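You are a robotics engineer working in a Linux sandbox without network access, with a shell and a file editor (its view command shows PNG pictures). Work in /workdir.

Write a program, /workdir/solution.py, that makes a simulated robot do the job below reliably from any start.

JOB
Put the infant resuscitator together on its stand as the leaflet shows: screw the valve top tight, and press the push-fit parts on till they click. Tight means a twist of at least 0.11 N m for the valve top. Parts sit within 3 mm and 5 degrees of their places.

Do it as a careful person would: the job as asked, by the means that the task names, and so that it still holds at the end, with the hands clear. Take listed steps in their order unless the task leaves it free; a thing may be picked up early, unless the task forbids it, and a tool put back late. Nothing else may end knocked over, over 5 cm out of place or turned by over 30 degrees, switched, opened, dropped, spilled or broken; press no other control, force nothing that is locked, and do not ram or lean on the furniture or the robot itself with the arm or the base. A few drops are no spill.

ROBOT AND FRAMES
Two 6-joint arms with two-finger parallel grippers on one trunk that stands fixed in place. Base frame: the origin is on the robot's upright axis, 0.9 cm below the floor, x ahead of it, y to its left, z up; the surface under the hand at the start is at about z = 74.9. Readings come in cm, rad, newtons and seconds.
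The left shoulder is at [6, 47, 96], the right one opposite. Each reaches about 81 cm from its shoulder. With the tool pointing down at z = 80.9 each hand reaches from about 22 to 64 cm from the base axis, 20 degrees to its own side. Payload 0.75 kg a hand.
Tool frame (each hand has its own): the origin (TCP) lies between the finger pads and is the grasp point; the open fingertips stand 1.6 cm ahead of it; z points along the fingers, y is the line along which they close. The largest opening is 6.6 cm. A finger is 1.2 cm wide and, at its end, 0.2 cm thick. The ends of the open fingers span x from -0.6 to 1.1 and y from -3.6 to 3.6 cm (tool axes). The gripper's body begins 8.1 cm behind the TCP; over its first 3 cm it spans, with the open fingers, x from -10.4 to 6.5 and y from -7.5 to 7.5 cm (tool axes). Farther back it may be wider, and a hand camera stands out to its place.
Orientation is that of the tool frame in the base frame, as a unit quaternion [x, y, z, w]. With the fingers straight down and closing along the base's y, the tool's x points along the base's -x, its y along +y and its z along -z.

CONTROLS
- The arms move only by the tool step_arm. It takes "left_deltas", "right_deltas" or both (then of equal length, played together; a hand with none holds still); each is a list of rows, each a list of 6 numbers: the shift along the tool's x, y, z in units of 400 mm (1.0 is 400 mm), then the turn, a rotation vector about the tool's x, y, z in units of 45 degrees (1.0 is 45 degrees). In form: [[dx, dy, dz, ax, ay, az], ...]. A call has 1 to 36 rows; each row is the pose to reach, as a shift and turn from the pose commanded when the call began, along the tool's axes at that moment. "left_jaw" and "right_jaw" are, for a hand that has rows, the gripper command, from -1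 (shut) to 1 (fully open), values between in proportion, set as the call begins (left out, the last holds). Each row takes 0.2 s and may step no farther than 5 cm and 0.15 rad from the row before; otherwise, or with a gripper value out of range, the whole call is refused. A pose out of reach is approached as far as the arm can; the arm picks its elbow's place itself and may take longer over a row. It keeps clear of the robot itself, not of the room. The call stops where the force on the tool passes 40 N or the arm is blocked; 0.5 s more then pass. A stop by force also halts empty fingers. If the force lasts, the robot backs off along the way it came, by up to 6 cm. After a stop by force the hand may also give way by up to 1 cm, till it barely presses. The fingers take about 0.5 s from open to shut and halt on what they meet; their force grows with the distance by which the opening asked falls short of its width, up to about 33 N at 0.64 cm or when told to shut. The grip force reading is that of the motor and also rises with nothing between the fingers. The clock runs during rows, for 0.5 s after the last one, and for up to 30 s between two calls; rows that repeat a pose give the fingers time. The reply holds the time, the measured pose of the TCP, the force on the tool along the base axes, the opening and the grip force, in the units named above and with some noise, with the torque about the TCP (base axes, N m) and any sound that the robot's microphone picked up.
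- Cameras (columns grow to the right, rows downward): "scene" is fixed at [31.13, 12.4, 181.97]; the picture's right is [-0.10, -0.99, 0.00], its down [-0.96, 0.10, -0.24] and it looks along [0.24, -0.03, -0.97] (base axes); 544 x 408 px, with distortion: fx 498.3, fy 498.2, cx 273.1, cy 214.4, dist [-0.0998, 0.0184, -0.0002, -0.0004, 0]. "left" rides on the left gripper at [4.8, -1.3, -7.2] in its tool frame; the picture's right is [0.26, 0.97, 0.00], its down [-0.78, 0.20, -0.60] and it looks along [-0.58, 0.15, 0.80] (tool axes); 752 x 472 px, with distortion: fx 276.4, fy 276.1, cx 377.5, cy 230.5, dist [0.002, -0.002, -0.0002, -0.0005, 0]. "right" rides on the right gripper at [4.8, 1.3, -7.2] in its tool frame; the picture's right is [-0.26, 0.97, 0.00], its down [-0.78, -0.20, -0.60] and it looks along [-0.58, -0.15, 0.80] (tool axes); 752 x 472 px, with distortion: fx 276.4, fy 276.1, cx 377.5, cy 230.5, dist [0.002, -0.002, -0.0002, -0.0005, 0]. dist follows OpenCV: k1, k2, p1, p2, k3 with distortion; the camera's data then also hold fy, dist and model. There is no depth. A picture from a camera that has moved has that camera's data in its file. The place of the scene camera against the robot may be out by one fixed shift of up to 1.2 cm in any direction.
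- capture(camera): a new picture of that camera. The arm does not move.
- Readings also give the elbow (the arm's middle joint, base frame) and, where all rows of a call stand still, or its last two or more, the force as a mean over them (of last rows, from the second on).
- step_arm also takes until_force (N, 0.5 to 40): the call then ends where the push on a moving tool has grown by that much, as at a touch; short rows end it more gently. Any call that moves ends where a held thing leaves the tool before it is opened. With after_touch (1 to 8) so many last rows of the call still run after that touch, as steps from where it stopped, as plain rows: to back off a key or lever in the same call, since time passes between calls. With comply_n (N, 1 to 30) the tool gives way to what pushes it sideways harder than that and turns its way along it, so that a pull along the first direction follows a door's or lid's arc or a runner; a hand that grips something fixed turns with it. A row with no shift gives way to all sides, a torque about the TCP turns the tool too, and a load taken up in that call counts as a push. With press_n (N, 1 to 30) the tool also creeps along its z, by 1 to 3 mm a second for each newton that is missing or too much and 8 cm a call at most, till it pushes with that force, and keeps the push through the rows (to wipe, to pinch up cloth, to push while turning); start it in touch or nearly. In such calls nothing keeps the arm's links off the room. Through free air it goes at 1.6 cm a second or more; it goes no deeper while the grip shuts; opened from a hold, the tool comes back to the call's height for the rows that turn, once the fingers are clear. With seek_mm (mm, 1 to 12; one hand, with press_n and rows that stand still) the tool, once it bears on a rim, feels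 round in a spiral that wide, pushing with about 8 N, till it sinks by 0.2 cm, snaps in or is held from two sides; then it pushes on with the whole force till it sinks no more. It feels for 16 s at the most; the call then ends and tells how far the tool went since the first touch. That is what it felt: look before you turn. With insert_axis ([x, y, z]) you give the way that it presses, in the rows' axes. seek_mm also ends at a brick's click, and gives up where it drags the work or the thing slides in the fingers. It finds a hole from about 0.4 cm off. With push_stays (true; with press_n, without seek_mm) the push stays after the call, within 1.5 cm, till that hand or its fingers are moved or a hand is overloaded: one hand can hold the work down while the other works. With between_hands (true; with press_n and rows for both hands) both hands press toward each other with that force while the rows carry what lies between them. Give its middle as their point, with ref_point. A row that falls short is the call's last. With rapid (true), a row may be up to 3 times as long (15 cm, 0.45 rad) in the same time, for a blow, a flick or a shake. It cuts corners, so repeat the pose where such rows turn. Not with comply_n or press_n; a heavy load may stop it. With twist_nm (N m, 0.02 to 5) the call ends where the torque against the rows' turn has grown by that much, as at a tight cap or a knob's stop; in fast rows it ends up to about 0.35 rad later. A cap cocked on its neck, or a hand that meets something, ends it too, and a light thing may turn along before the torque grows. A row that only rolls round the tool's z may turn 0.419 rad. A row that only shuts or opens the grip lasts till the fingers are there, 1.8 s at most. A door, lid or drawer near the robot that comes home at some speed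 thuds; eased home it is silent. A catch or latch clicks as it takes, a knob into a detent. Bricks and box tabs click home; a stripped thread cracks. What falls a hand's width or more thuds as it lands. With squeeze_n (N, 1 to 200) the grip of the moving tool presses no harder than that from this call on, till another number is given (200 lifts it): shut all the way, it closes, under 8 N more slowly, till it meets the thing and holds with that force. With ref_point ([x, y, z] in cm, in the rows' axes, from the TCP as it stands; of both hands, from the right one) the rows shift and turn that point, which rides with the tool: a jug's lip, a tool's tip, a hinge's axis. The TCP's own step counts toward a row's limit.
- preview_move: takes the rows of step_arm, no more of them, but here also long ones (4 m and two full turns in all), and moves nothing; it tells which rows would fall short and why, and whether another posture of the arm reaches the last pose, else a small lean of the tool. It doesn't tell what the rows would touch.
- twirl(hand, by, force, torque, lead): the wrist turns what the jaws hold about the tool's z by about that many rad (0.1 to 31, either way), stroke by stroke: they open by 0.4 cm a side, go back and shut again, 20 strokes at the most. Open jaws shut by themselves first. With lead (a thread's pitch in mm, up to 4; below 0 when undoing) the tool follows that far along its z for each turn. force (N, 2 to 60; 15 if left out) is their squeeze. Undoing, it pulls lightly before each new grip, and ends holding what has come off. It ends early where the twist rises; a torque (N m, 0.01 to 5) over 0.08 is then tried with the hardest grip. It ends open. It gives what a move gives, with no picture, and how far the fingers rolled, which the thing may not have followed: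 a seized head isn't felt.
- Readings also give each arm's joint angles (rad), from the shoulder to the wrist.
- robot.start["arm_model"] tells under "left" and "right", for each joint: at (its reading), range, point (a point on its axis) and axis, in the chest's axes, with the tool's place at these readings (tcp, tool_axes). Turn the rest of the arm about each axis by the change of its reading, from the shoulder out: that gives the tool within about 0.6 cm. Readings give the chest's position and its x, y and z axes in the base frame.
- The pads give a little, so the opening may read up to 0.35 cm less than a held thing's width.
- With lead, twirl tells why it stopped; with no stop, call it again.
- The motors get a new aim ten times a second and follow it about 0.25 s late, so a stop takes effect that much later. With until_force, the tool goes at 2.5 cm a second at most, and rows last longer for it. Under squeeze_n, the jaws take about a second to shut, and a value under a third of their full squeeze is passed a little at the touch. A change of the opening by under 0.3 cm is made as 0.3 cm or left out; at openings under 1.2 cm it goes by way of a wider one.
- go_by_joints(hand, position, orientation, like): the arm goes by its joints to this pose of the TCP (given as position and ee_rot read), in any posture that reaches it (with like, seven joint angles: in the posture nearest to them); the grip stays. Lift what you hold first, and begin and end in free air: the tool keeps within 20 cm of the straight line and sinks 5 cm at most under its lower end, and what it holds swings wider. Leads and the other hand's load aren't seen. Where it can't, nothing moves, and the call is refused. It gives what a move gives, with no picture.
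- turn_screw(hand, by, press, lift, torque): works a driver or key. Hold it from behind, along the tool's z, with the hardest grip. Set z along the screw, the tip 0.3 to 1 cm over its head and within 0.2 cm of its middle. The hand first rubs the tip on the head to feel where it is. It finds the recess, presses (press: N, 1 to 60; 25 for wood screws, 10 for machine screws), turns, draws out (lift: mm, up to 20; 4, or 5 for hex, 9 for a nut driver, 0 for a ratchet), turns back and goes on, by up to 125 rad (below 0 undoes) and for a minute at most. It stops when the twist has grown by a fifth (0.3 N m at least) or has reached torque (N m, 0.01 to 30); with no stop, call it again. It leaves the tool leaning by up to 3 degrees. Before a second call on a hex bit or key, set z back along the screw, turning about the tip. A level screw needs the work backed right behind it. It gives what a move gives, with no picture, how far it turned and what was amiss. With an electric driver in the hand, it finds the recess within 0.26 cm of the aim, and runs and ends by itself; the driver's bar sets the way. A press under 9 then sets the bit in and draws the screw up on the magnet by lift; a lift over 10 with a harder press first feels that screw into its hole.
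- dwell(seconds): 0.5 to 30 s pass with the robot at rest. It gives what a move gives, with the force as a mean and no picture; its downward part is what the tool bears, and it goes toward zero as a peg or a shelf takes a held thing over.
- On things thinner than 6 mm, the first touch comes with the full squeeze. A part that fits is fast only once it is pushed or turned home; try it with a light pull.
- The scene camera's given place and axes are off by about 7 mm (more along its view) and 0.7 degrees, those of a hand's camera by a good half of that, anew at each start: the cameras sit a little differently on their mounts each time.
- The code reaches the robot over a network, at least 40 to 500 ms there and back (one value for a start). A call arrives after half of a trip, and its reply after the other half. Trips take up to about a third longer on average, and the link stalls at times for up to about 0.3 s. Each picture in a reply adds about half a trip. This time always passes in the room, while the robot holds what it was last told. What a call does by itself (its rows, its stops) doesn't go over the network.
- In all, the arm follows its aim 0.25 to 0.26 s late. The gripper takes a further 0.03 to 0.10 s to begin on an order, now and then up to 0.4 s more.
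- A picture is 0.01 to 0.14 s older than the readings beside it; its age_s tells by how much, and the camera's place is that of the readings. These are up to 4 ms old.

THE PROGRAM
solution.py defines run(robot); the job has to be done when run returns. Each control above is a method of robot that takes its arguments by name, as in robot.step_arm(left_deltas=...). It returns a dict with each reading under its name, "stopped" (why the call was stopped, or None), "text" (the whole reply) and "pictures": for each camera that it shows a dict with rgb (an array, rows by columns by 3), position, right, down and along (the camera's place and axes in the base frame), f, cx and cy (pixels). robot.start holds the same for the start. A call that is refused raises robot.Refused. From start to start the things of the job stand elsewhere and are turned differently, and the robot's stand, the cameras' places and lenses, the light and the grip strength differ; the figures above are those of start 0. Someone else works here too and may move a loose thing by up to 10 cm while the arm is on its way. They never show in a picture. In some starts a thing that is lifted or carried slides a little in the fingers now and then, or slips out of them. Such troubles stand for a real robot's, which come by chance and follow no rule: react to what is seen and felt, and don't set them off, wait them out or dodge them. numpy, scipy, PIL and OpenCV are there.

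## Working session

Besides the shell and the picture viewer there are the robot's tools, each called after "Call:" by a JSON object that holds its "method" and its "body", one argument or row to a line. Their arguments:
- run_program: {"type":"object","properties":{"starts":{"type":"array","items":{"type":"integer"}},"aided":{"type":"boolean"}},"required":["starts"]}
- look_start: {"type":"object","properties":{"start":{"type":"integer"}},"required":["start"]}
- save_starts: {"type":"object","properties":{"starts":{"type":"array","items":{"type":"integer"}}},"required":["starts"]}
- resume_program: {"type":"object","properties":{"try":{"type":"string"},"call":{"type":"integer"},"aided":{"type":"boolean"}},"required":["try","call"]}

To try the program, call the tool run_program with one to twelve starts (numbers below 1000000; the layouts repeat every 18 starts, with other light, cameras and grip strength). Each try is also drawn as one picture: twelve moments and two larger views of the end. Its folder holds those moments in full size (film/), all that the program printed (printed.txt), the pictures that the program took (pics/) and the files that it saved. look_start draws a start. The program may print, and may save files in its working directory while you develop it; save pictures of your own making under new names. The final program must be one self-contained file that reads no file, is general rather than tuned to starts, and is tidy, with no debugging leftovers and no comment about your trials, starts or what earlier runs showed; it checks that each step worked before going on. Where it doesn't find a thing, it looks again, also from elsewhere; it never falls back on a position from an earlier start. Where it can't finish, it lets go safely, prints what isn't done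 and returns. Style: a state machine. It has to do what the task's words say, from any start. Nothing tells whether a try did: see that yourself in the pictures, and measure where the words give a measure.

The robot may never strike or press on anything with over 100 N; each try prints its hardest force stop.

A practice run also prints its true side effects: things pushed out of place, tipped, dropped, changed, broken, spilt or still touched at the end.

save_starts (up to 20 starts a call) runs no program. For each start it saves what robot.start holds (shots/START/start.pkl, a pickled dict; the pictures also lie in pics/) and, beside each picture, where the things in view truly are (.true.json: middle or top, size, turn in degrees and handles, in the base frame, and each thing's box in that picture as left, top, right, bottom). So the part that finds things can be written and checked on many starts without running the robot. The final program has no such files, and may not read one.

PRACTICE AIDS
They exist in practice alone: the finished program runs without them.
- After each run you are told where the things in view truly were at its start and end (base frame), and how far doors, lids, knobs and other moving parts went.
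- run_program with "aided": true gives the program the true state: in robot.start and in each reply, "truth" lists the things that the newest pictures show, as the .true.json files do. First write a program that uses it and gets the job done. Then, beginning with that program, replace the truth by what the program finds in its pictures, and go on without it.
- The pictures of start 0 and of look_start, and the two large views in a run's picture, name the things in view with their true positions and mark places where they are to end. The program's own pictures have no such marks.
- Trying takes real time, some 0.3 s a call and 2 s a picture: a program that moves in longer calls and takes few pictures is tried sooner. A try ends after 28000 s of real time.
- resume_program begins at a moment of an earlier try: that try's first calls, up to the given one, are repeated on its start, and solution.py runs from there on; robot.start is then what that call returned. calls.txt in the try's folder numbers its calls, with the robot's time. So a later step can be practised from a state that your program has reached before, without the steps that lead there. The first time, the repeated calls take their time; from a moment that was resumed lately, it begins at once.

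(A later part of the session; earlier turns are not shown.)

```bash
        fair = (np.abs((pose @ holds)[:, 2, 1]) < 0.1) & (lean(pose @ holds) > np.pi - 1.1)
        holds, tilt = holds[fair], tilt[fair]
        q, cost = Space(hand, [self.part], bare=self.part).from_above(pose @ holds, grip.opening, 5)
        space, mounting = Space(hand, [self.part]), np.full(len(holds), np.inf)
        if kind.round:
            for each in np.unique(tilt[np.isfinite(cost)]):
                poses = shift(z=kind.drop) @ self.seats() @ grip.pose(0, each)
                mounting[tilt == each] = space.from_above(poses, grip.opening, kind.rise)[1].min()
        else:
            mounting = np.min([space.from_above(seat @ holds, grip.opening, kind.rise)[1] for seat in self.seats()], 0)
        cost += np.minimum(mounting + 0.5 * np.sin(tilt) ** 2, 10 + 5 * np.abs(tilt))
        dbg('hold', cost.min(), np.degrees(tilt[cost.argmin()]), q[cost.argmin()])
        if np.isinf(cost.min()):
            raise Trouble(f"the {kind.name} cannot be taken where it is")
        return holds[cost.argmin()], q[cost.argmin()]

    def pick(self):
        hand, part, grip = self.hand, self.part, self.kind.grip
        self.reach(hand, part, *self.plan_hold(), grip.opening)
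        hand.arm.set_jaw(grip.shut_to, 6)
        hand.arm.set_jaw(grip.shut_to)
        pose = part.pose_on(hand)
        part.settle(hand, shift(y=grip.off - put(pose, grip.height * UP)[1]) @ pose, 0.5 * np.array(SLID))
        hand.line(shift(z=5) @ hand.pose)
        if not self.holds():
            raise Trouble(f"the {self.kind.name} did not come along")
        return self.carry

    def carry(self):
        """Brings the part above its seat, and the other hand's camera beside it."""
        hand, kind, part = self.hand, self.kind, self.part
        seats = self.seats()
        poses = shift(z=kind.drop) @ seats @ inv(part.pose_on(hand))
        q, cost = Space(hand, [part]).from_above(poses, kind.grip.width + 1, kind.rise)
        if np.isinf(cost.min()):
            return self.put_down
        self.seat, low = inv(self.things[kind.on].pose) @ seats[cost.argmin()], q[cost.argmin()]
        high = hand.arm.ik(self.goal(kind.drop + kind.rise), low)
        hand.travel(high)
        hand.other.view(put(seats[0], kind.entry * UP), 15, 0.4, also=[(low, OPEN), (high, OPEN)])
        return self.align

    def put_down(self):
        """Sets the part down on a free spot, as nearly upright as the hand can, to take it afresh."""
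        hand, part = self.hand, self.part
        hand.other.park()
        spots = self.world.free_spots(hand, self.kind.size + 3)[:6]
        which, yaw, tilt = grid(range(len(spots)), YAWS[::2], np.radians(np.arange(-60, 61, 5)))
        held = part.pose_on(hand)
        lying = pointing(yaw, tilt) @ held
        lying[:, :3, 3] = spots[which] - lying[:, :3, :3] @ self.kind.centre
        lying[:, 2, 3] = spots[which, 2] + 0.3 - (lying[:, 2, :3] @ self.kind.skin.T).min(1)
        poses = lying @ inv(held)
        q, cost = Space(hand, [part]).from_above(poses, self.kind.grip.opening, 4)
        best = (cost + 5 * lean(lying)).argmin()
        if np.isinf(cost[best]) or not self.may_try("put down", 6):
            raise Trouble(f"there is no place to set the {self.kind.name} down")
        hand.travel(hand.arm.ik(shift(z=4) @ poses[best], q[best]))
        hand.arrive(poses[best])
        hand.arm.set_jaw(self.kind.grip.opening)
        part.loosen([0.5, 0.5, 0.3, 0.1, 0.1, 0.1], self.world.table)
        hand.withdraw()
        return self.approach

    # Mounting it

    def align(self):
        hand, kind = self.hand, self.kind
        if not self.holds():
            raise Trouble(f"the {kind.name} has left the fingers")
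        self.shake_tower()
        if not any([self.world.measure(picture, thing).seen for picture in [hand.other.look()] for thing in self.tower]):
            raise Trouble("the stand is no longer where it was")
        self.watch()
        hand.line(self.goal(kind.entry + 0.7), 0.15)
        self.watch()
        return self.insert

    def lower(self, depth, beside):
        """Lowers the part in short steps, keeping it over its seat, until it is so deep or bears on something."""
        hand, stalls = self.hand, 0
        while self.height() > depth + 0.1 and stalls < 3:
            height = self.height()
            threading = abs(height - self.kind.narrows - 0.2) < 0.6
            if not stalls:
                hand.correct(beside @ self.goal(height), self.foot(), 0.06 if threading else 0.15, free=False)
            step = min(0.3 if threading else 0.6, height - depth + 0.1) + 0.12 * stalls
            hand.line(beside @ self.goal(height - step), 0.1, free=False)
            stalls = stalls + 1 if self.height() > height - 0.06 else 0
            dbg('lower', stalls, self.astray()[:3, 3], hand.arm.gap, self.link.reply[hand.side + '_ft_force'][2])

    def insert(self):
        """Lowers the part onto its seat; where it catches on a rim, it is lifted and aimed a little aside."""
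        hand, kind = self.hand, self.kind
        count = self.tries["insert", len(self.to_do)]
        beside = shift(*spin(Z, 2.4 * count)[:2, 0] * 0.035 * np.sqrt(max(count - 1, 0)))
        self.link.heard, self.fast = "", False
        for depth in sorted({max(kind.narrows - 0.5, kind.drop), kind.drop}, reverse=True):
            self.lower(depth, beside)
            self.shake_tower()
            if not self.holds():
                raise Trouble(f"the {kind.name} has left the fingers")
            self.watch()
            dbg('seen', self.astray()[:3, 3], np.degrees(lean(self.astray())))
            if self.height() > min(depth + 1.1, kind.narrows - 0.22) or lean(self.astray()) > 0.2:
                hand.line(shift(z=kind.entry + 1.0 - self.height()) @ hand.pose, 0.15)
                if not self.may_try("insert", 20):
                    raise Trouble(f"the {kind.name} does not go on")
                return self.carry if count % 3 == 2 or lean(self.astray()) > 0.1 else self.align
        return {"push": self.push, "screw": self.steady, "lay": self.release}[kind.fit]

    def push(self):
        """Pushes the part home, as hard as it can be pushed without sliding in the fingers."""
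        hand = self.hand
        hand.arm.set_jaw(0)
        self.fast = hand.press(self.goal(0), self.foot(), 0.55 * hand.arm.grip_force)
        return self.release

    def release(self):
        hand, kind = self.hand, self.kind
        hand.relax()
        hand.arm.set_jaw(kind.grip.opening)
        self.part.settle(self.things[kind.on], self.seat, [0.1, 0.1, 0.3, 0.05, 0.05, FIXED if kind.round else 0.1])
        hand.withdraw()
        return self.check

    def check(self):
        """Goes on to the next part only if this one is seen in its place and has clicked, where it should."""
        kind = self.kind
        self.things[STAND].loosen([0.1, 0.1, 0.01, 0.001, 0.001, 0.01])
        self.shake_tower()
        seen = self.watch()
        if not seen and not self.fast:
            self.hand.view(self.part.centre, 16, 0.7)
            seen = self.sees(self.hand, self.part) or self.world.find_above(self.hand.look(), self.part)
        seated = norm(self.astray()[:3, 3]) < 0.28 and lean(self.astray()) < 0.08
        dbg('CHECK', kind.name, seen, self.fast, self.astray()[:3, 3], np.degrees(lean(self.astray())), np.degrees(heading(self.astray())), truth(kind))
        if self.fast or (seen and seated and kind.fit == "lay"):
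            self.to_do.pop(0)
            self.fast = False
            return self.approach if self.to_do else self.square_up
        if not seen:
            del self.things[kind]
            raise Trouble(f"the {kind.name} did not stay on")
        if kind.ledge and self.height() < kind.narrows - 0.2 and self.may_try("press", 4):
            return self.press_home
        if not self.may_try("take off", 4):
            raise Trouble(f"the {kind.name} does not go home")
        return self.approach

    def press_home(self):
        """Presses on the part from above with both fingertips."""
        hand, part, (radius, height) = self.hand, self.part, self.kind.ledge
        hand.other.park()
        opening = max(2 * radius - 0.2, 0)
        yaw, tilt = grid(YAWS, np.radians(np.arange(-55, 56, 5)))
        presses = shift(z=height + 0.5) @ pointing(yaw, tilt) @ shift(-TIP[0] - 0.4 * np.sign(tilt), 0, -TIP[2])
        q, cost = Space(hand).from_above(part.pose @ presses, opening, 5)
        best = (cost + tilt ** 2).argmin()
        if np.isinf(cost[best]):
            raise Trouble(f"the {self.kind.name} cannot be pressed from above")
        self.reach(hand, part, presses[best], q[best], opening)
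        self.fast = hand.press(shift(z=-0.5) @ part.pose @ presses[best], TIP, 34 if self.kind.fit == "push" else 6)
        hand.line(shift(z=2) @ hand.pose)
        hand.withdraw()
        return self.check

    def steady(self):
        """The hand that is farther off takes the valve body from the side, so that it cannot turn along."""
        body = self.things[BODY]
        self.hand.press(self.goal(0), self.foot(), 6)
        self.hand.relax()
        self.hand.arm.set_jaw(TOP.grip.opening)
        self.part.loosen([0.05, 0.05, 0.1, 0.02, 0.02, FIXED], body)
        self.hand, helper = sorted(self.hands, key=lambda hand: norm(body.centre - hand.arm.shoulder))
        return self.hold_body

    def upright_on_top(self):
        """The posture, with the wrist not rolled, that holds the valve top most nearly along its axis."""
        arm, foot = self.hand.arm, self.part.pose[:3, 3]
        x, y, _ = foot - arm.shoulder
        poses = pointing(np.arctan2(y, x), np.radians(np.arange(60))) @ shift(z=-TIP[2])
        q = arm.ik(shift(*foot + TOP.grip.height * UP) @ poses, self.hand.rest)
        return q[(q[:, 2] > arm.low[2]).argmax()]

    def hold_body(self):
        hand, helper, body = self.hand, self.hand.other, self.things[BODY]
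        upright = self.upright_on_top()
        if norm(hand.pose[:3, 3] - self.part.centre) > 3:
            helper.withdraw()
            helper.park()
            hand.travel(hand.arm.ik(hand.arm.fk(upright) @ shift(5, 0, -1), upright), jaw=TOP.grip.opening)
            self.sees(hand, self.part, body)
            hand.line(hand.arm.fk(self.upright_on_top()))
        rolls = [(upright + roll * ROLL, OPEN) for roll in np.arange(-3, 3.1, 0.4)]
        yaw, tilt, side = grid(YAWS, np.radians(np.arange(75, 106, 5)), (-1, 1))
        holds = BY_THE_SIDE.pose(yaw, tilt * side)
        poses = body.pose @ holds
        q, cost = Space(helper, also=rolls).postures(poses, OPEN, poses @ shift(z=-7), poses @ shift(z=-3))
        if np.isinf(cost.min()):
            raise Trouble("the valve body cannot be held")
        held, q = holds[cost.argmin()], q[cost.argmin()]
        helper.travel(helper.arm.ik(body.pose @ held @ shift(z=-7), q), jaw=OPEN)
        self.shake_tower()
        for back in (2.5, 0):
            if not self.sees(helper, body):
                raise Trouble("the valve body is no longer where it was")
            helper.line(body.pose @ held @ shift(z=-back), 0.2)
        helper.correct(body.pose @ held)
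        helper.arm.set_jaw(0, 6)
        helper.arm.set_jaw(0)
        if abs(helper.arm.gap - BY_THE_SIDE.width) > 0.6:
            raise Trouble("the fingers missed the valve body")
        return self.screw

    def twist(self, more):
        replies = [self.link.reply] + [self.link.call("dwell", seconds=0.5) for _ in range(more)]
        return np.mean([reply[self.hand.side + "_torque"][2] for reply in replies])

    def screw(self):
        """One stroke of the wrist, or less if the twist shows that the valve top is tight."""
        hand, arm, top = self.hand, self.hand.arm, self.part
        if not self.may_try("stroke", 12):
            raise Trouble("the valve top does not get tight")
        arm.set_jaw(TOP.grip.opening)
        top.settle(self.things[BODY], shift(z=self.height()) @ self.seat, [0.03, 0.03, 0.2, 0.01, 0.01, FIXED])
        arm.follow([arm.q + (-2.75 - arm.q[5]) * ROLL])
        self.shake_tower()
        self.watch()
        pose = arm.fk(self.upright_on_top() * (1 - ROLL) + hand.q * ROLL)
        hand.arrive(pose, TIP * UP)
        arm.set_jaw(0, 6)
        arm.set_jaw(0, 20)
        dbg('stroke', self.astray()[:3, 3], np.degrees(np.pi - lean(pose)), truth(TOP), truth(BODY))
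        if abs(arm.gap - TOP.grip.width) > 0.5:
            raise Trouble("the fingers missed the valve top")
        aim = hand.bearing(hand.pose, -3 * UP)
        for angle in np.arange(0.3, 5.5, 0.3):
            if arm.drive([aim + angle * ROLL] * 2):
                break
            if self.twist(0) > TIGHT - 0.03 and self.twist(5) > TIGHT:
                dbg('tight', angle, self.twist(5), self.height())
                self.fast = self.height() < 0.35
                if self.fast:
                    return self.let_go
        return self.screw

    def let_go(self):
        helper = self.hand.other
        self.hand.relax()
        helper.arm.set_jaw(OPEN)
        helper.line(helper.pose @ shift(z=-7))
        return self.release

    # Ending

    def square_up(self):
        """Turns the whole resuscitator in the socket until its side arm is square to the stand, as in the leaflet."""
        hand, body = self.hand, self.things[BODY]
        hand.other.park()
        askew = wrap(4 * (heading(body.pose) - heading(self.things[STAND].pose))) / 4
        dbg('askew', np.degrees(askew), truth(BODY), truth(STAND))
        if abs(askew) < 0.05 or not self.may_try("square up", 2):
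            return self.finish
        limiter, grip = self.things[LIMITER], LIMITER.grip
        holds = grip.pose(*grid(YAWS, TILTS[np.abs(TILTS) < 1.6]))
        q, cost = Space(hand, [limiter]).from_above(limiter.pose @ holds, grip.opening, 5)
        if np.isinf(cost.min()):
            return self.finish
        self.reach(hand, limiter, holds[cost.argmin()], q[cost.argmin()], grip.opening)
        hand.arm.set_jaw(0, 6)
        hand.line(body.pose @ spin(Z, -askew) @ inv(body.pose) @ hand.pose, 0.1)
        hand.arm.set_jaw(grip.opening)
        housing = self.things[HOUSING]
        housing.settle(housing.parent, housing.pose_on(housing.parent) @ spin(Z, -askew), [0.1, 0.1, 0.05, 0.01, 0.01, 0.1])
        hand.withdraw()
        hand.view(body.centre, 18, 0.6)
        self.sees(hand, *self.tower)
        return self.square_up

    def finish(self):
        for hand in (self.hand, self.hand.other):
            hand.park()
        print("The resuscitator is put together.")

    def recover(self):
        """Gets the hands clear, keeping hold of the part if it is still held, and looks where the stand is."""
        for hand in self.hands:
            hand.arm.anchor()
        held = self.part and self.part.parent is self.hand
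        if held and not self.holds():
            held = False
            del self.things[self.kind]
        for hand in [self.hand.other] if held else self.hands:
            hand.get_clear()
        if STAND not in self.things:
            return self.survey
        self.find_stand(self.hand.other)
        self.hand.other.park()
        if not self.to_do:
            return self.square_up
        if self.fast:
            return self.release if held else self.check
        return self.carry if held else self.choose_spot if self.kind is HOUSING else self.approach

    def give_up(self):
        steps = [self.put_down] if self.part and self.part.parent is self.hand else []
        self.tries.clear()
        for step in steps + [hand.get_clear for hand in self.hands]:
            try:
                step()
            except Trouble as trouble:
                print(f"give_up: {trouble}")
        print("Not done:", ", ".join(f"mounting the {kind.name}" for kind in self.to_do) or "squaring up")


def run(robot):
    job = Job(robot)
    job.run(job.survey)
E
cd dev && python - <<'E'
from ed import *
import re
sub("import functools\n","import collections\nimport functools\n")
s=open('../src/b_parts.py').read()
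a=s.index('@dataclass(eq=False)\nclass Grip');b=s.index('LEAFLET_ORDER =')
s=s[:a]+'''@dataclass(eq=False)
class Grip:
    """How a part is held: across its axis, at a height above its foot where it is so wide."""
    height: float
    width: float
    opening: float
    shut_to: float = 0.0        # a soft part would squash if the fingers closed any farther
    bite: float = 0.0           # how far the fingertips reach past that place
    off: float = 0.0            # how far beside the axis, where a wall is pinched

    def pose(self, yaw, tilt):
        """The tool's pose in the part's frame."""
        corner = 0.0 if self.bite else 0.5 * np.abs(np.sin(tilt))
        ahead = 0.4 * self.off * np.sin(tilt)
        return (spin(Z, yaw) @ shift(ahead, -self.off, self.height + corner) @ pointing(0, tilt)
                @ shift(*self.bite * UP - TIP))


@dataclass(eq=False)
class Kind:
    """A thing's shape, upright with its foot at the origin, and for a part how it is mounted."""
    name: str
    solids: list
    grip: Grip = None
    fit: str = ""               # "push", "lay" or "screw"
    on: "Kind" = None           # what it is mounted on
    seat: np.ndarray = None     # its pose on that
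    entry: float = 0.0          # the heights above the seat where the two begin to overlap,
    narrows: float = 0.0        # where they begin to fit closely
    drop: float = 0.0           # and down to which the fingers bring it
    ledge: tuple = None         # radius and height of a face that the fingertips can press on

    def __post_init__(self):
        self.skins = [solid.skin(np.clip(solid.size / 8, 0.4, 2.0)) for solid in self.solids]
        self.skin = np.vstack(self.skins)
        self.centre = self.solids[0].centre
        self.size = norm(self.skin - self.centre, axis=1).max()
        self.round = len(self.solids) == 1
        self.rise = self.entry + 1.5 - self.drop


STAND = Kind("stand", [
    Lathe([(1.47, 1.16), (1.97, 1.16), (1.97, 3.6), (1.47, 3.6)]),
    block((-7.2, 7.2), (-7.2, 7.2), (0, 1.16))],
    Grip(2.3, 0.7, 2.6, off=1.5))
HOUSING = Kind("intake housing", [
    Lathe([(0, 0), (1.27, 0), (1.27, 2.32), (2.17, 2.32), (2.17, 3.47), (1.57, 3.47), (1.57, 4.41), (0.21, 4.41),
           (0.21, 5.95), (0, 5.95)])],
    Grip(2.6, 4.4, 6.4), "lay", STAND, shift(z=1.28), entry=2.35, narrows=2.35, ledge=(1.0, 4.41))
DISC = Kind("intake disc", [
    Lathe([(0.24, 0), (1.4, 0), (1.4, 0.16), (0.6, 0.16), (0.6, 1.15), (0.24, 1.15)])],
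    Grip(0.4, 1.2, 3.6, shut_to=0.9), "lay", HOUSING, shift(z=4.5), entry=1.5, narrows=1.5, ledge=(1.05, 0.16))
BAG = Kind("bag", [
    Lathe([(0, 5), (1.79, 5), (1.79, 0), (2.0, 0), (2.0, 1.39), (2.56, 2.3), (2.92, 3.3), (3.09, 4.4), (3.08, 8.1),
           (3.02, 9.2), (2.78, 10.2), (1.96, 11.34), (1.96, 11.72), (1.57, 11.72), (1.57, 12.82), (0, 12.82)])],
    Grip(6.5, 6.2, 6.6, shut_to=5.6, bite=1.0), "push", HOUSING, shift(z=3.52), entry=2.5, narrows=1.0,
    ledge=(1.35, 12.82))
BODY = Kind("valve body", [
    Lathe([(0, 0), (2.0, 0), (2.0, 2.91), (1.76, 2.91), (1.76, 3.88), (1.53, 3.88), (1.53, 3.44), (0, 3.44)]),
    Lathe([(0, 1.51), (1.0, 1.51), (1.0, 2.6), (0.7, 2.6), (0.7, 3.41), (0, 3.41)], shift(x=5.0)),
    block((1.8, 5.0), (-0.55, 0.55), (1.44, 2.34))],
    Grip(1.6, 4.0, 6.2), "push", BAG, shift(z=11.75), entry=1.2, narrows=1.2, ledge=(0.7, 3.44))
LIP = Kind("lip valve", [
    Lathe([(0, 0), (1.4, 0), (1.4, 0.19), (0.75, 0.19), (0.75, 1.61), (0.2, 2.45), (0, 2.45)])],
    Grip(0.75, 1.5, 3.8, shut_to=1.15), "lay", BODY, shift(z=3.46), entry=0.5, narrows=0.5)
TOP = Kind("valve top", [
    Lathe([(0.78, 0), (2.22, 0), (2.22, 1.31), (1.04, 1.31), (1.04, 4.94), (0.78, 4.94)])],
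    Grip(0.35, 4.45, 6.4), "screw", BODY, shift(z=2.98), entry=3.0, narrows=1.05, drop=0.5)
RING = Kind("membrane ring", [
    Lathe([(1.17, 0), (1.9, 0), (1.9, 0.1), (1.43, 0.1), (1.43, 1.06), (1.17, 1.06)])],
    Grip(0.55, 0.4, 1.8, off=1.25), "lay", TOP, shift(z=1.35), entry=3.6, narrows=3.6, drop=3.15, ledge=(1.7, 0.1))
DIVERTER = Kind("exhaust diverter", [
    Lathe([(1.12, 1.4), (2.0, 1.4), (2.0, 0), (2.25, 0), (2.25, 1.6), (1.12, 1.6)]),
    Lathe([(0, 2.1), (0.69, 2.1), (0.69, 3.39), (0, 3.39)], shift(z=0.71) @ LYING)],
    Grip(0.4, 4.5, 6.4), "push", TOP, shift(z=1.45), entry=3.6, narrows=2.2, ledge=(1.75, 1.6))
MASK = Kind("face mask", [
    Lathe([(1.24, 0), (1.51, 0), (1.51, 1.48), (2.43, 2.5), (2.8, 3.23), (2.8, 3.68), (2.55, 4), (2.08, 4),
           (1.77, 3.68), (1.77, 3.2), (1.24, 1.9)])],
    Grip(2.9, 5.6, 6.6, shut_to=5.1), "push", TOP, shift(z=3.1), entry=1.9, narrows=1.8, ledge=(2.3, 4.0))
LIMITER = Kind("pressure limiter", [
    Lathe([(0, 1.2), (0.78, 1.2), (0.78, 0), (1.02, 0), (1.03, 2.34), (0.37, 2.34), (0.37, 2.8), (0, 2.8)])],
    Grip(1.3, 2.05, 4.4, bite=0.4), "push", BODY, shift(5.0, 0, 2.57), entry=0.85, narrows=0.85, ledge=(0.75, 2.34))
'''+s[b:]
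s=s.replace('''LYING = spin(Y, np.pi / 2)
''','''LYING = spin(Y, np.pi / 2)
DOWN = spin(Y, np.pi)                           # the tool pointing down, closing along y
TIP = np.array([0.26, 0.0, 1.6])                # midway between the fingertips, in the tool frame


def pointing(yaw, tilt):
    """The tool pointing down, then swung forward by tilt toward the bearing yaw."""
    return spin(Z, yaw) @ spin(Y, -np.asarray(tilt)) @ DOWN
''')
fn('c','pointing','')
sub('''TIP = np.array([0.26, 0.0, 1.6])                # midway between the fingertips, in the tool frame
DOWN = spin(Y, np.pi)                           # the tool pointing down, closing along y
''','')
open('../src/b_parts.py','w').write(s)
sub('''            miss = (path[-1] - self.q).clip(-0.008, 0.008) * (steps.sum(0) > 0.25 * FRICTION)
            self.trim = (self.trim + 0.2 * miss).clip(-0.025, 0.025)
            self.friction = (self.friction + 0.2 * miss * self.urge).clip(0.3 * FRICTION, 2 * FRICTION + 0.004)''','''            miss = (path[-1] - self.q).clip(-0.01, 0.01)
            self.trim = (self.trim + 0.3 * miss).clip(-0.025, 0.025)
            self.friction += 0.15 * miss * self.urge * (np.abs(path[-1] - path[-2]) > 0.008)
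            self.friction = self.friction.clip(0.4 * FRICTION, 1.8 * FRICTION)''')
sub('''    def sag(self, q):''','''    def glide(self, aim, rows=3):
        return self.drive(np.linspace(self.aim, aim, rows + 1)[1:])

    def sag(self, q):''')
sub("np.array([2, 12.5, 7, 4.5, 3, 1.5])","np.array([2, 12.5, 7, 3.5, 3, 1.5])")
sub('''    pull: np.ndarray = None
''','''    pull: np.ndarray = None

    @property
    def seen(self):
        return self.quality > 0.45
''')
sub("SEEN = 0.45                     # the least quality of a fit that counts as the thing being there\n","")
sub("if fit.quality > SEEN:","if fit.seen:")
sub('''        self.things, self.furniture = {}, []
''','''        self.things, self.furniture = {}, []
        self.edge = None        # a frame on the table's front edge, with x pointing inward

    def near(self, point, distance, *but):
        return [thing for thing in self.things.values() if thing not in but and norm(thing.centre - point) < distance]

    def inland(self, spots):
        """How far places are from the table's front edge."""
        return (spots[..., :2] - self.edge[:2, 3]) @ self.edge[:2, 0]

    def floor(self, spots):
        """The height of the table, or of a tray, at these places."""
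        spots = np.asarray(spots)
        in_tray = [(np.abs((spots[..., :2] - tray.pose[:2, 3]) @ tray.pose[:2, :2]) < (11.8, 10.8)).all(-1)
                   for tray in self.furniture if tray.kind is TRAY]
        return np.full(spots.shape[:-1], self.table.pose[2, 3]) + MAT * np.any(in_tray, 0)

    def free_spots(self, hand, room):
        """Places to set something down with that much room round it, the handiest first."""
        spots = np.stack(grid(np.arange(20.0, 70, 3), np.arange(-60.0, 61, 3)), 1)
        spots = np.c_[spots, self.floor(spots)]
        cloud = [put(thing.pose, np.vstack(thing.kind.skins[thing.kind is TRAY:]))[:, :2]
                 for thing in [*self.things.values(), *self.furniture] if thing.parent is not hand]
        free = np.minimum(cKDTree(np.vstack(cloud)).query(spots[:, :2])[0], self.inland(spots) - 4)
        cost = (np.abs(norm((spots - hand.arm.shoulder)[:, :2], axis=1) - 52) + 0.2 * norm(spots - hand.pose[:3, 3], axis=1)
                + 10 * (room - free).clip(0) - 10 * (spots[:, 2] - self.table.pose[2, 3]))
        return spots[cost.argsort()]
''')
sub("def __init__(self, hand, ignore=(), also=()):","def __init__(self, hand, ignore=(), also=(), bare=None):")
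sub('''        for q, gap in [(hand.other.q''','''        cloud += [put(bare.pose, skin) for skin in bare.kind.skins[1:]] if bare else []
        for q, gap in [(hand.other.q''')
fn('f','correct','''
    def correct(self, pose, point=TIP, tolerance=0.08, free=True):
        """Brings a point of the tool right above or below its place in a pose, mostly by the wrist."""
        ease, behind = np.array([0.7, 0.3, 0.6, 4.0, 4.0, 0.0]), np.zeros(6)
        for _ in range(4):
            at = put(self.pose, point)
            miss = (put(pose, point) - at)[:2]
            if norm(miss) < tolerance:
                break
            rates = self.arm.rates(self.q, at)[:2] * ease
            q = self.arm.q + ease * (rates.T @ np.linalg.solve(rates @ rates.T + 50 * np.eye(2), miss))
            self.arm.follow([q + behind], 0.15, free)
            behind += 0.0 if free else 0.3 * (q - self.arm.q)

    def arrive(self, pose, point=TIP):
        """Goes to a pose close by, in as many steps as it takes for a point of the tool to be there."""
        self.line(shift(z=0.1) @ pose, 0.15)
        for _ in range(3):
            if abs(put(pose, point)[2] - put(self.pose, point)[2]) < 0.12:
                break
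            self.line(pose, 0.15)
        self.correct(pose, point)

    def press(self, pose, point, most):
        """Pushes down toward a pose, ever harder, until something clicks; tells whether it did."""
        for force in [4, *np.arange(4, most, 3), most]:
            above = put(self.pose, point)[2] - put(pose, point)[2]
            if "snap" in self.arm.link.heard or above < -0.6:
                break
            if self.arm.drive([self.bearing(shift(z=above) @ pose, -force * UP, point)] * 3):
                break
        dbg('press', force, put(self.pose, point) - put(pose, point), self.arm.link.reply[self.side + '_ft_force'])
        return "snap" in self.arm.link.heard
''')
fn('f','relax','''
    def relax(self):
        """Stops pushing, without moving."""
        self.arm.urge = np.zeros(6)
        self.arm.glide(self.bearing(self.pose, -1.5 * UP))

    def get_clear(self):
        """Lets go of whatever is between the fingers and goes to rest."""
        if Space(self).clearance(self.q, self.arm.gap) < 2:
            self.arm.set_jaw(min(self.arm.gap + 1.5, OPEN))
            self.withdraw()
        self.park()
''')
sub("AROUND = unit(","""LOOKOUTS = [(0.0, -0.1, 1.8, 0, 0.5, 0), (0.45, -0.1, 1.8, 0, 0.5, 0), (0.95, -0.1, 1.8, 0, 0.5, 0),
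            (0.75, 0.3, 1.15, 0, 0.55, 0), (0.2, 0.3, 1.15, 0, 0.55, 0)]
AROUND = unit(""")
# harness
sub("self.to_do[0].name if self.to_do else ''","self.kind.name if self.to_do else ''")
sub("G.job=job=Job(robot);job.run()","G.job=job=Job(robot);job.run(job.survey)")
s=open('harness.py').read()
a=s.index('def find_all(self)');b=s.index('def run(robot')
s=s[:a]+'''def find(w,pic,k):
    t=tr(k);z=w.table.pose[2,3]-tr(STAND)['foot_top_z'][0];P=shift(0,0,z)@truepose(k,t)
    if t['tilt']>10:
        c=shift(*put(P,k.centre));doubt=np.diag([1,1,1,.05,.05,.05])**2
        F=[(track(pic,k,inv(pic.pose)@c@spin(Z,a)@inv(c)@P,doubt,[]).quality,a) for a in YAWS];P=c@spin(Z,max(F)[1])@inv(c)@P if k is not LIMITER or max(F)[0]>.6 and pic.camera.parent else P
    T=w.lay_on_table(k,P,[1,1,.02 if t['tilt']<2 else .2])
    if k is STAND and k in w.things: w.things[k].settle(w.table,T.pose_on(w.table),[1,1,.02,.002,.002,.1])
    else: w.things[k]=T
    log('   found',k.name,t['centre'],t['tilt']);return True
def find_again(w,pic,T):
    T.loosen([.3,.3,.03,.002,.002,FIXED if T.kind.round and lean(T.pose)<.1 else .1]);f=w.measure(pic,T)
    if not f.seen and f.share>.6: w.find(pic,T.kind);w.measure(pic,w.things[T.kind])
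def find_all(self,pics):
    w=self.world;z0=tr(STAND)['foot_top_z'][0]
    w.table.settle(None,shift(z=z0+.3),[FIXED,FIXED,1,5e-4,5e-4,1e-4])
    for k in [STAND]+LEAFLET_ORDER: w.find(pics[2] if k is BAG else pics[0],k)
    for pic in pics:
        for k in (STAND,HOUSING,MASK,BODY,DIVERTER): w.measure(pic,self.things[k])
    for n,t in G.truth.items():
        k=TRAY if 'tray' in n else LEAFLET if 'leaf' in n else None
        if k:w.furniture.append(w.lay_on_table(k,shift(0,0,.3)@truepose(k,t),[.3,.3,.02]))
    w.edge=shift(x=29.5)
if not hasattr(World,'find'): Job.find_all=find_all;World.find=find;World.find_again=find_again;World.find_above=lambda *a:False
'''+s[b:]
s=s.replace("main.dbg=","main.print=lambda *a:(log('PRINT',*a),print(*a))\nmain.dbg=")
s=s.replace("    if not hasattr(self,'friction'): self.friction=FRICTION.copy()\n","").replace(";Arm.friction=FRICTION","")
open('harness.py','w').write(s)
E
cat > cfg.py <<'E'
from harness import *
RESUME=None
def stop(job,name): return name=='recover' and job.tries['recover',len(job.to_do)]>2
E
cd .. && python build.py && cat dev/dry.py
```

```text
1808 lines
import sys,os;sys.path.insert(0,'/workdir/dev');os.makedirs('/tmp/dry',exist_ok=True);os.chdir('/tmp/dry')
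from harness import *
L=lib.load('005');S=L[0][3]
for p in S['pictures'].values():p['rgb']=lib.rgb(p)
class R:
    start=S;Refused=KeyError
    def __init__(s):s.k=Link(s);s.o=dict(S,pictures={})
    def capture(s,camera):return dict(pictures={camera:dict(S['pictures'][camera],rgb=S['pictures'][camera]['rgb']*(camera=='scene'))})
    def go_by_joints(s,**kw):return dict(s.o)
    def step_arm(s,**kw):
        for a in s.k.arms:
            T=a.fk(a.aim);last=T
            for r in kw.get(a.side+'_deltas',[]):
                P=T@change(np.array(r)*np.repeat([40,np.pi/4],3));d=between(last,P);last=P;assert norm(d[:3])<5 and norm(d[3:])<.15,d
                a.aim=a.ik(P,a.aim);a.q=np.clip(a.q,a.aim-a.sag(a.aim)-FRICTION,a.aim-a.sag(a.aim)+FRICTION)
            s.o[a.side+'_joint angles']=np.insert(a.q*a.mirror,2,0);s.o[a.side+'_position']=a.fk(a.q)[:3,3]
        return dict(s.o)
run(R())
```

```bash
cd /workdir && wc -l src/* dev/*.py && cat build.py && cat solution.py
```

```text
   228 src/a_geometry.py
   105 src/b_parts.py
   180 src/c_arm.py
   208 src/d_estimate.py
   205 src/e_vision.py
   318 src/f_world.py
   564 src/h_job.py
    49 dev/ba.py
     3 dev/cfg.py
    18 dev/dry.py
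    14 dev/ed.py
    18 dev/fing.py
    17 dev/fing2.py
    51 dev/fing3.py
    23 dev/fing4.py
    38 dev/fitshape.py
    13 dev/fric.py
   103 dev/harness.py
    25 dev/kinfit.py
    29 dev/kinfit2.py
    18 dev/lag.py
    25 dev/lag2.py
    40 dev/lag3.py
   104 dev/lib.py
  1808 dev/main.py
    17 dev/ortho.py
    14 dev/plot.py
    21 dev/shapes0.py
    10 dev/show.py
    19 dev/tab.py
   150 dev/vis.py
  4435 total
import glob,sys
src=''.join(open(f).read() for f in sorted(glob.glob('/workdir/src/?_*.py')))
open('/workdir/dev/main.py','w').write(src)
if 'final' in sys.argv: open('/workdir/solution.py','w').write(src)
else: open('/workdir/solution.py','w').write("import sys; sys.path.insert(0,'/workdir/dev')\nfrom harness import run\n")
print(src.count('\n'),'lines')
import sys; sys.path.insert(0,'/workdir/dev')
from harness import run
```

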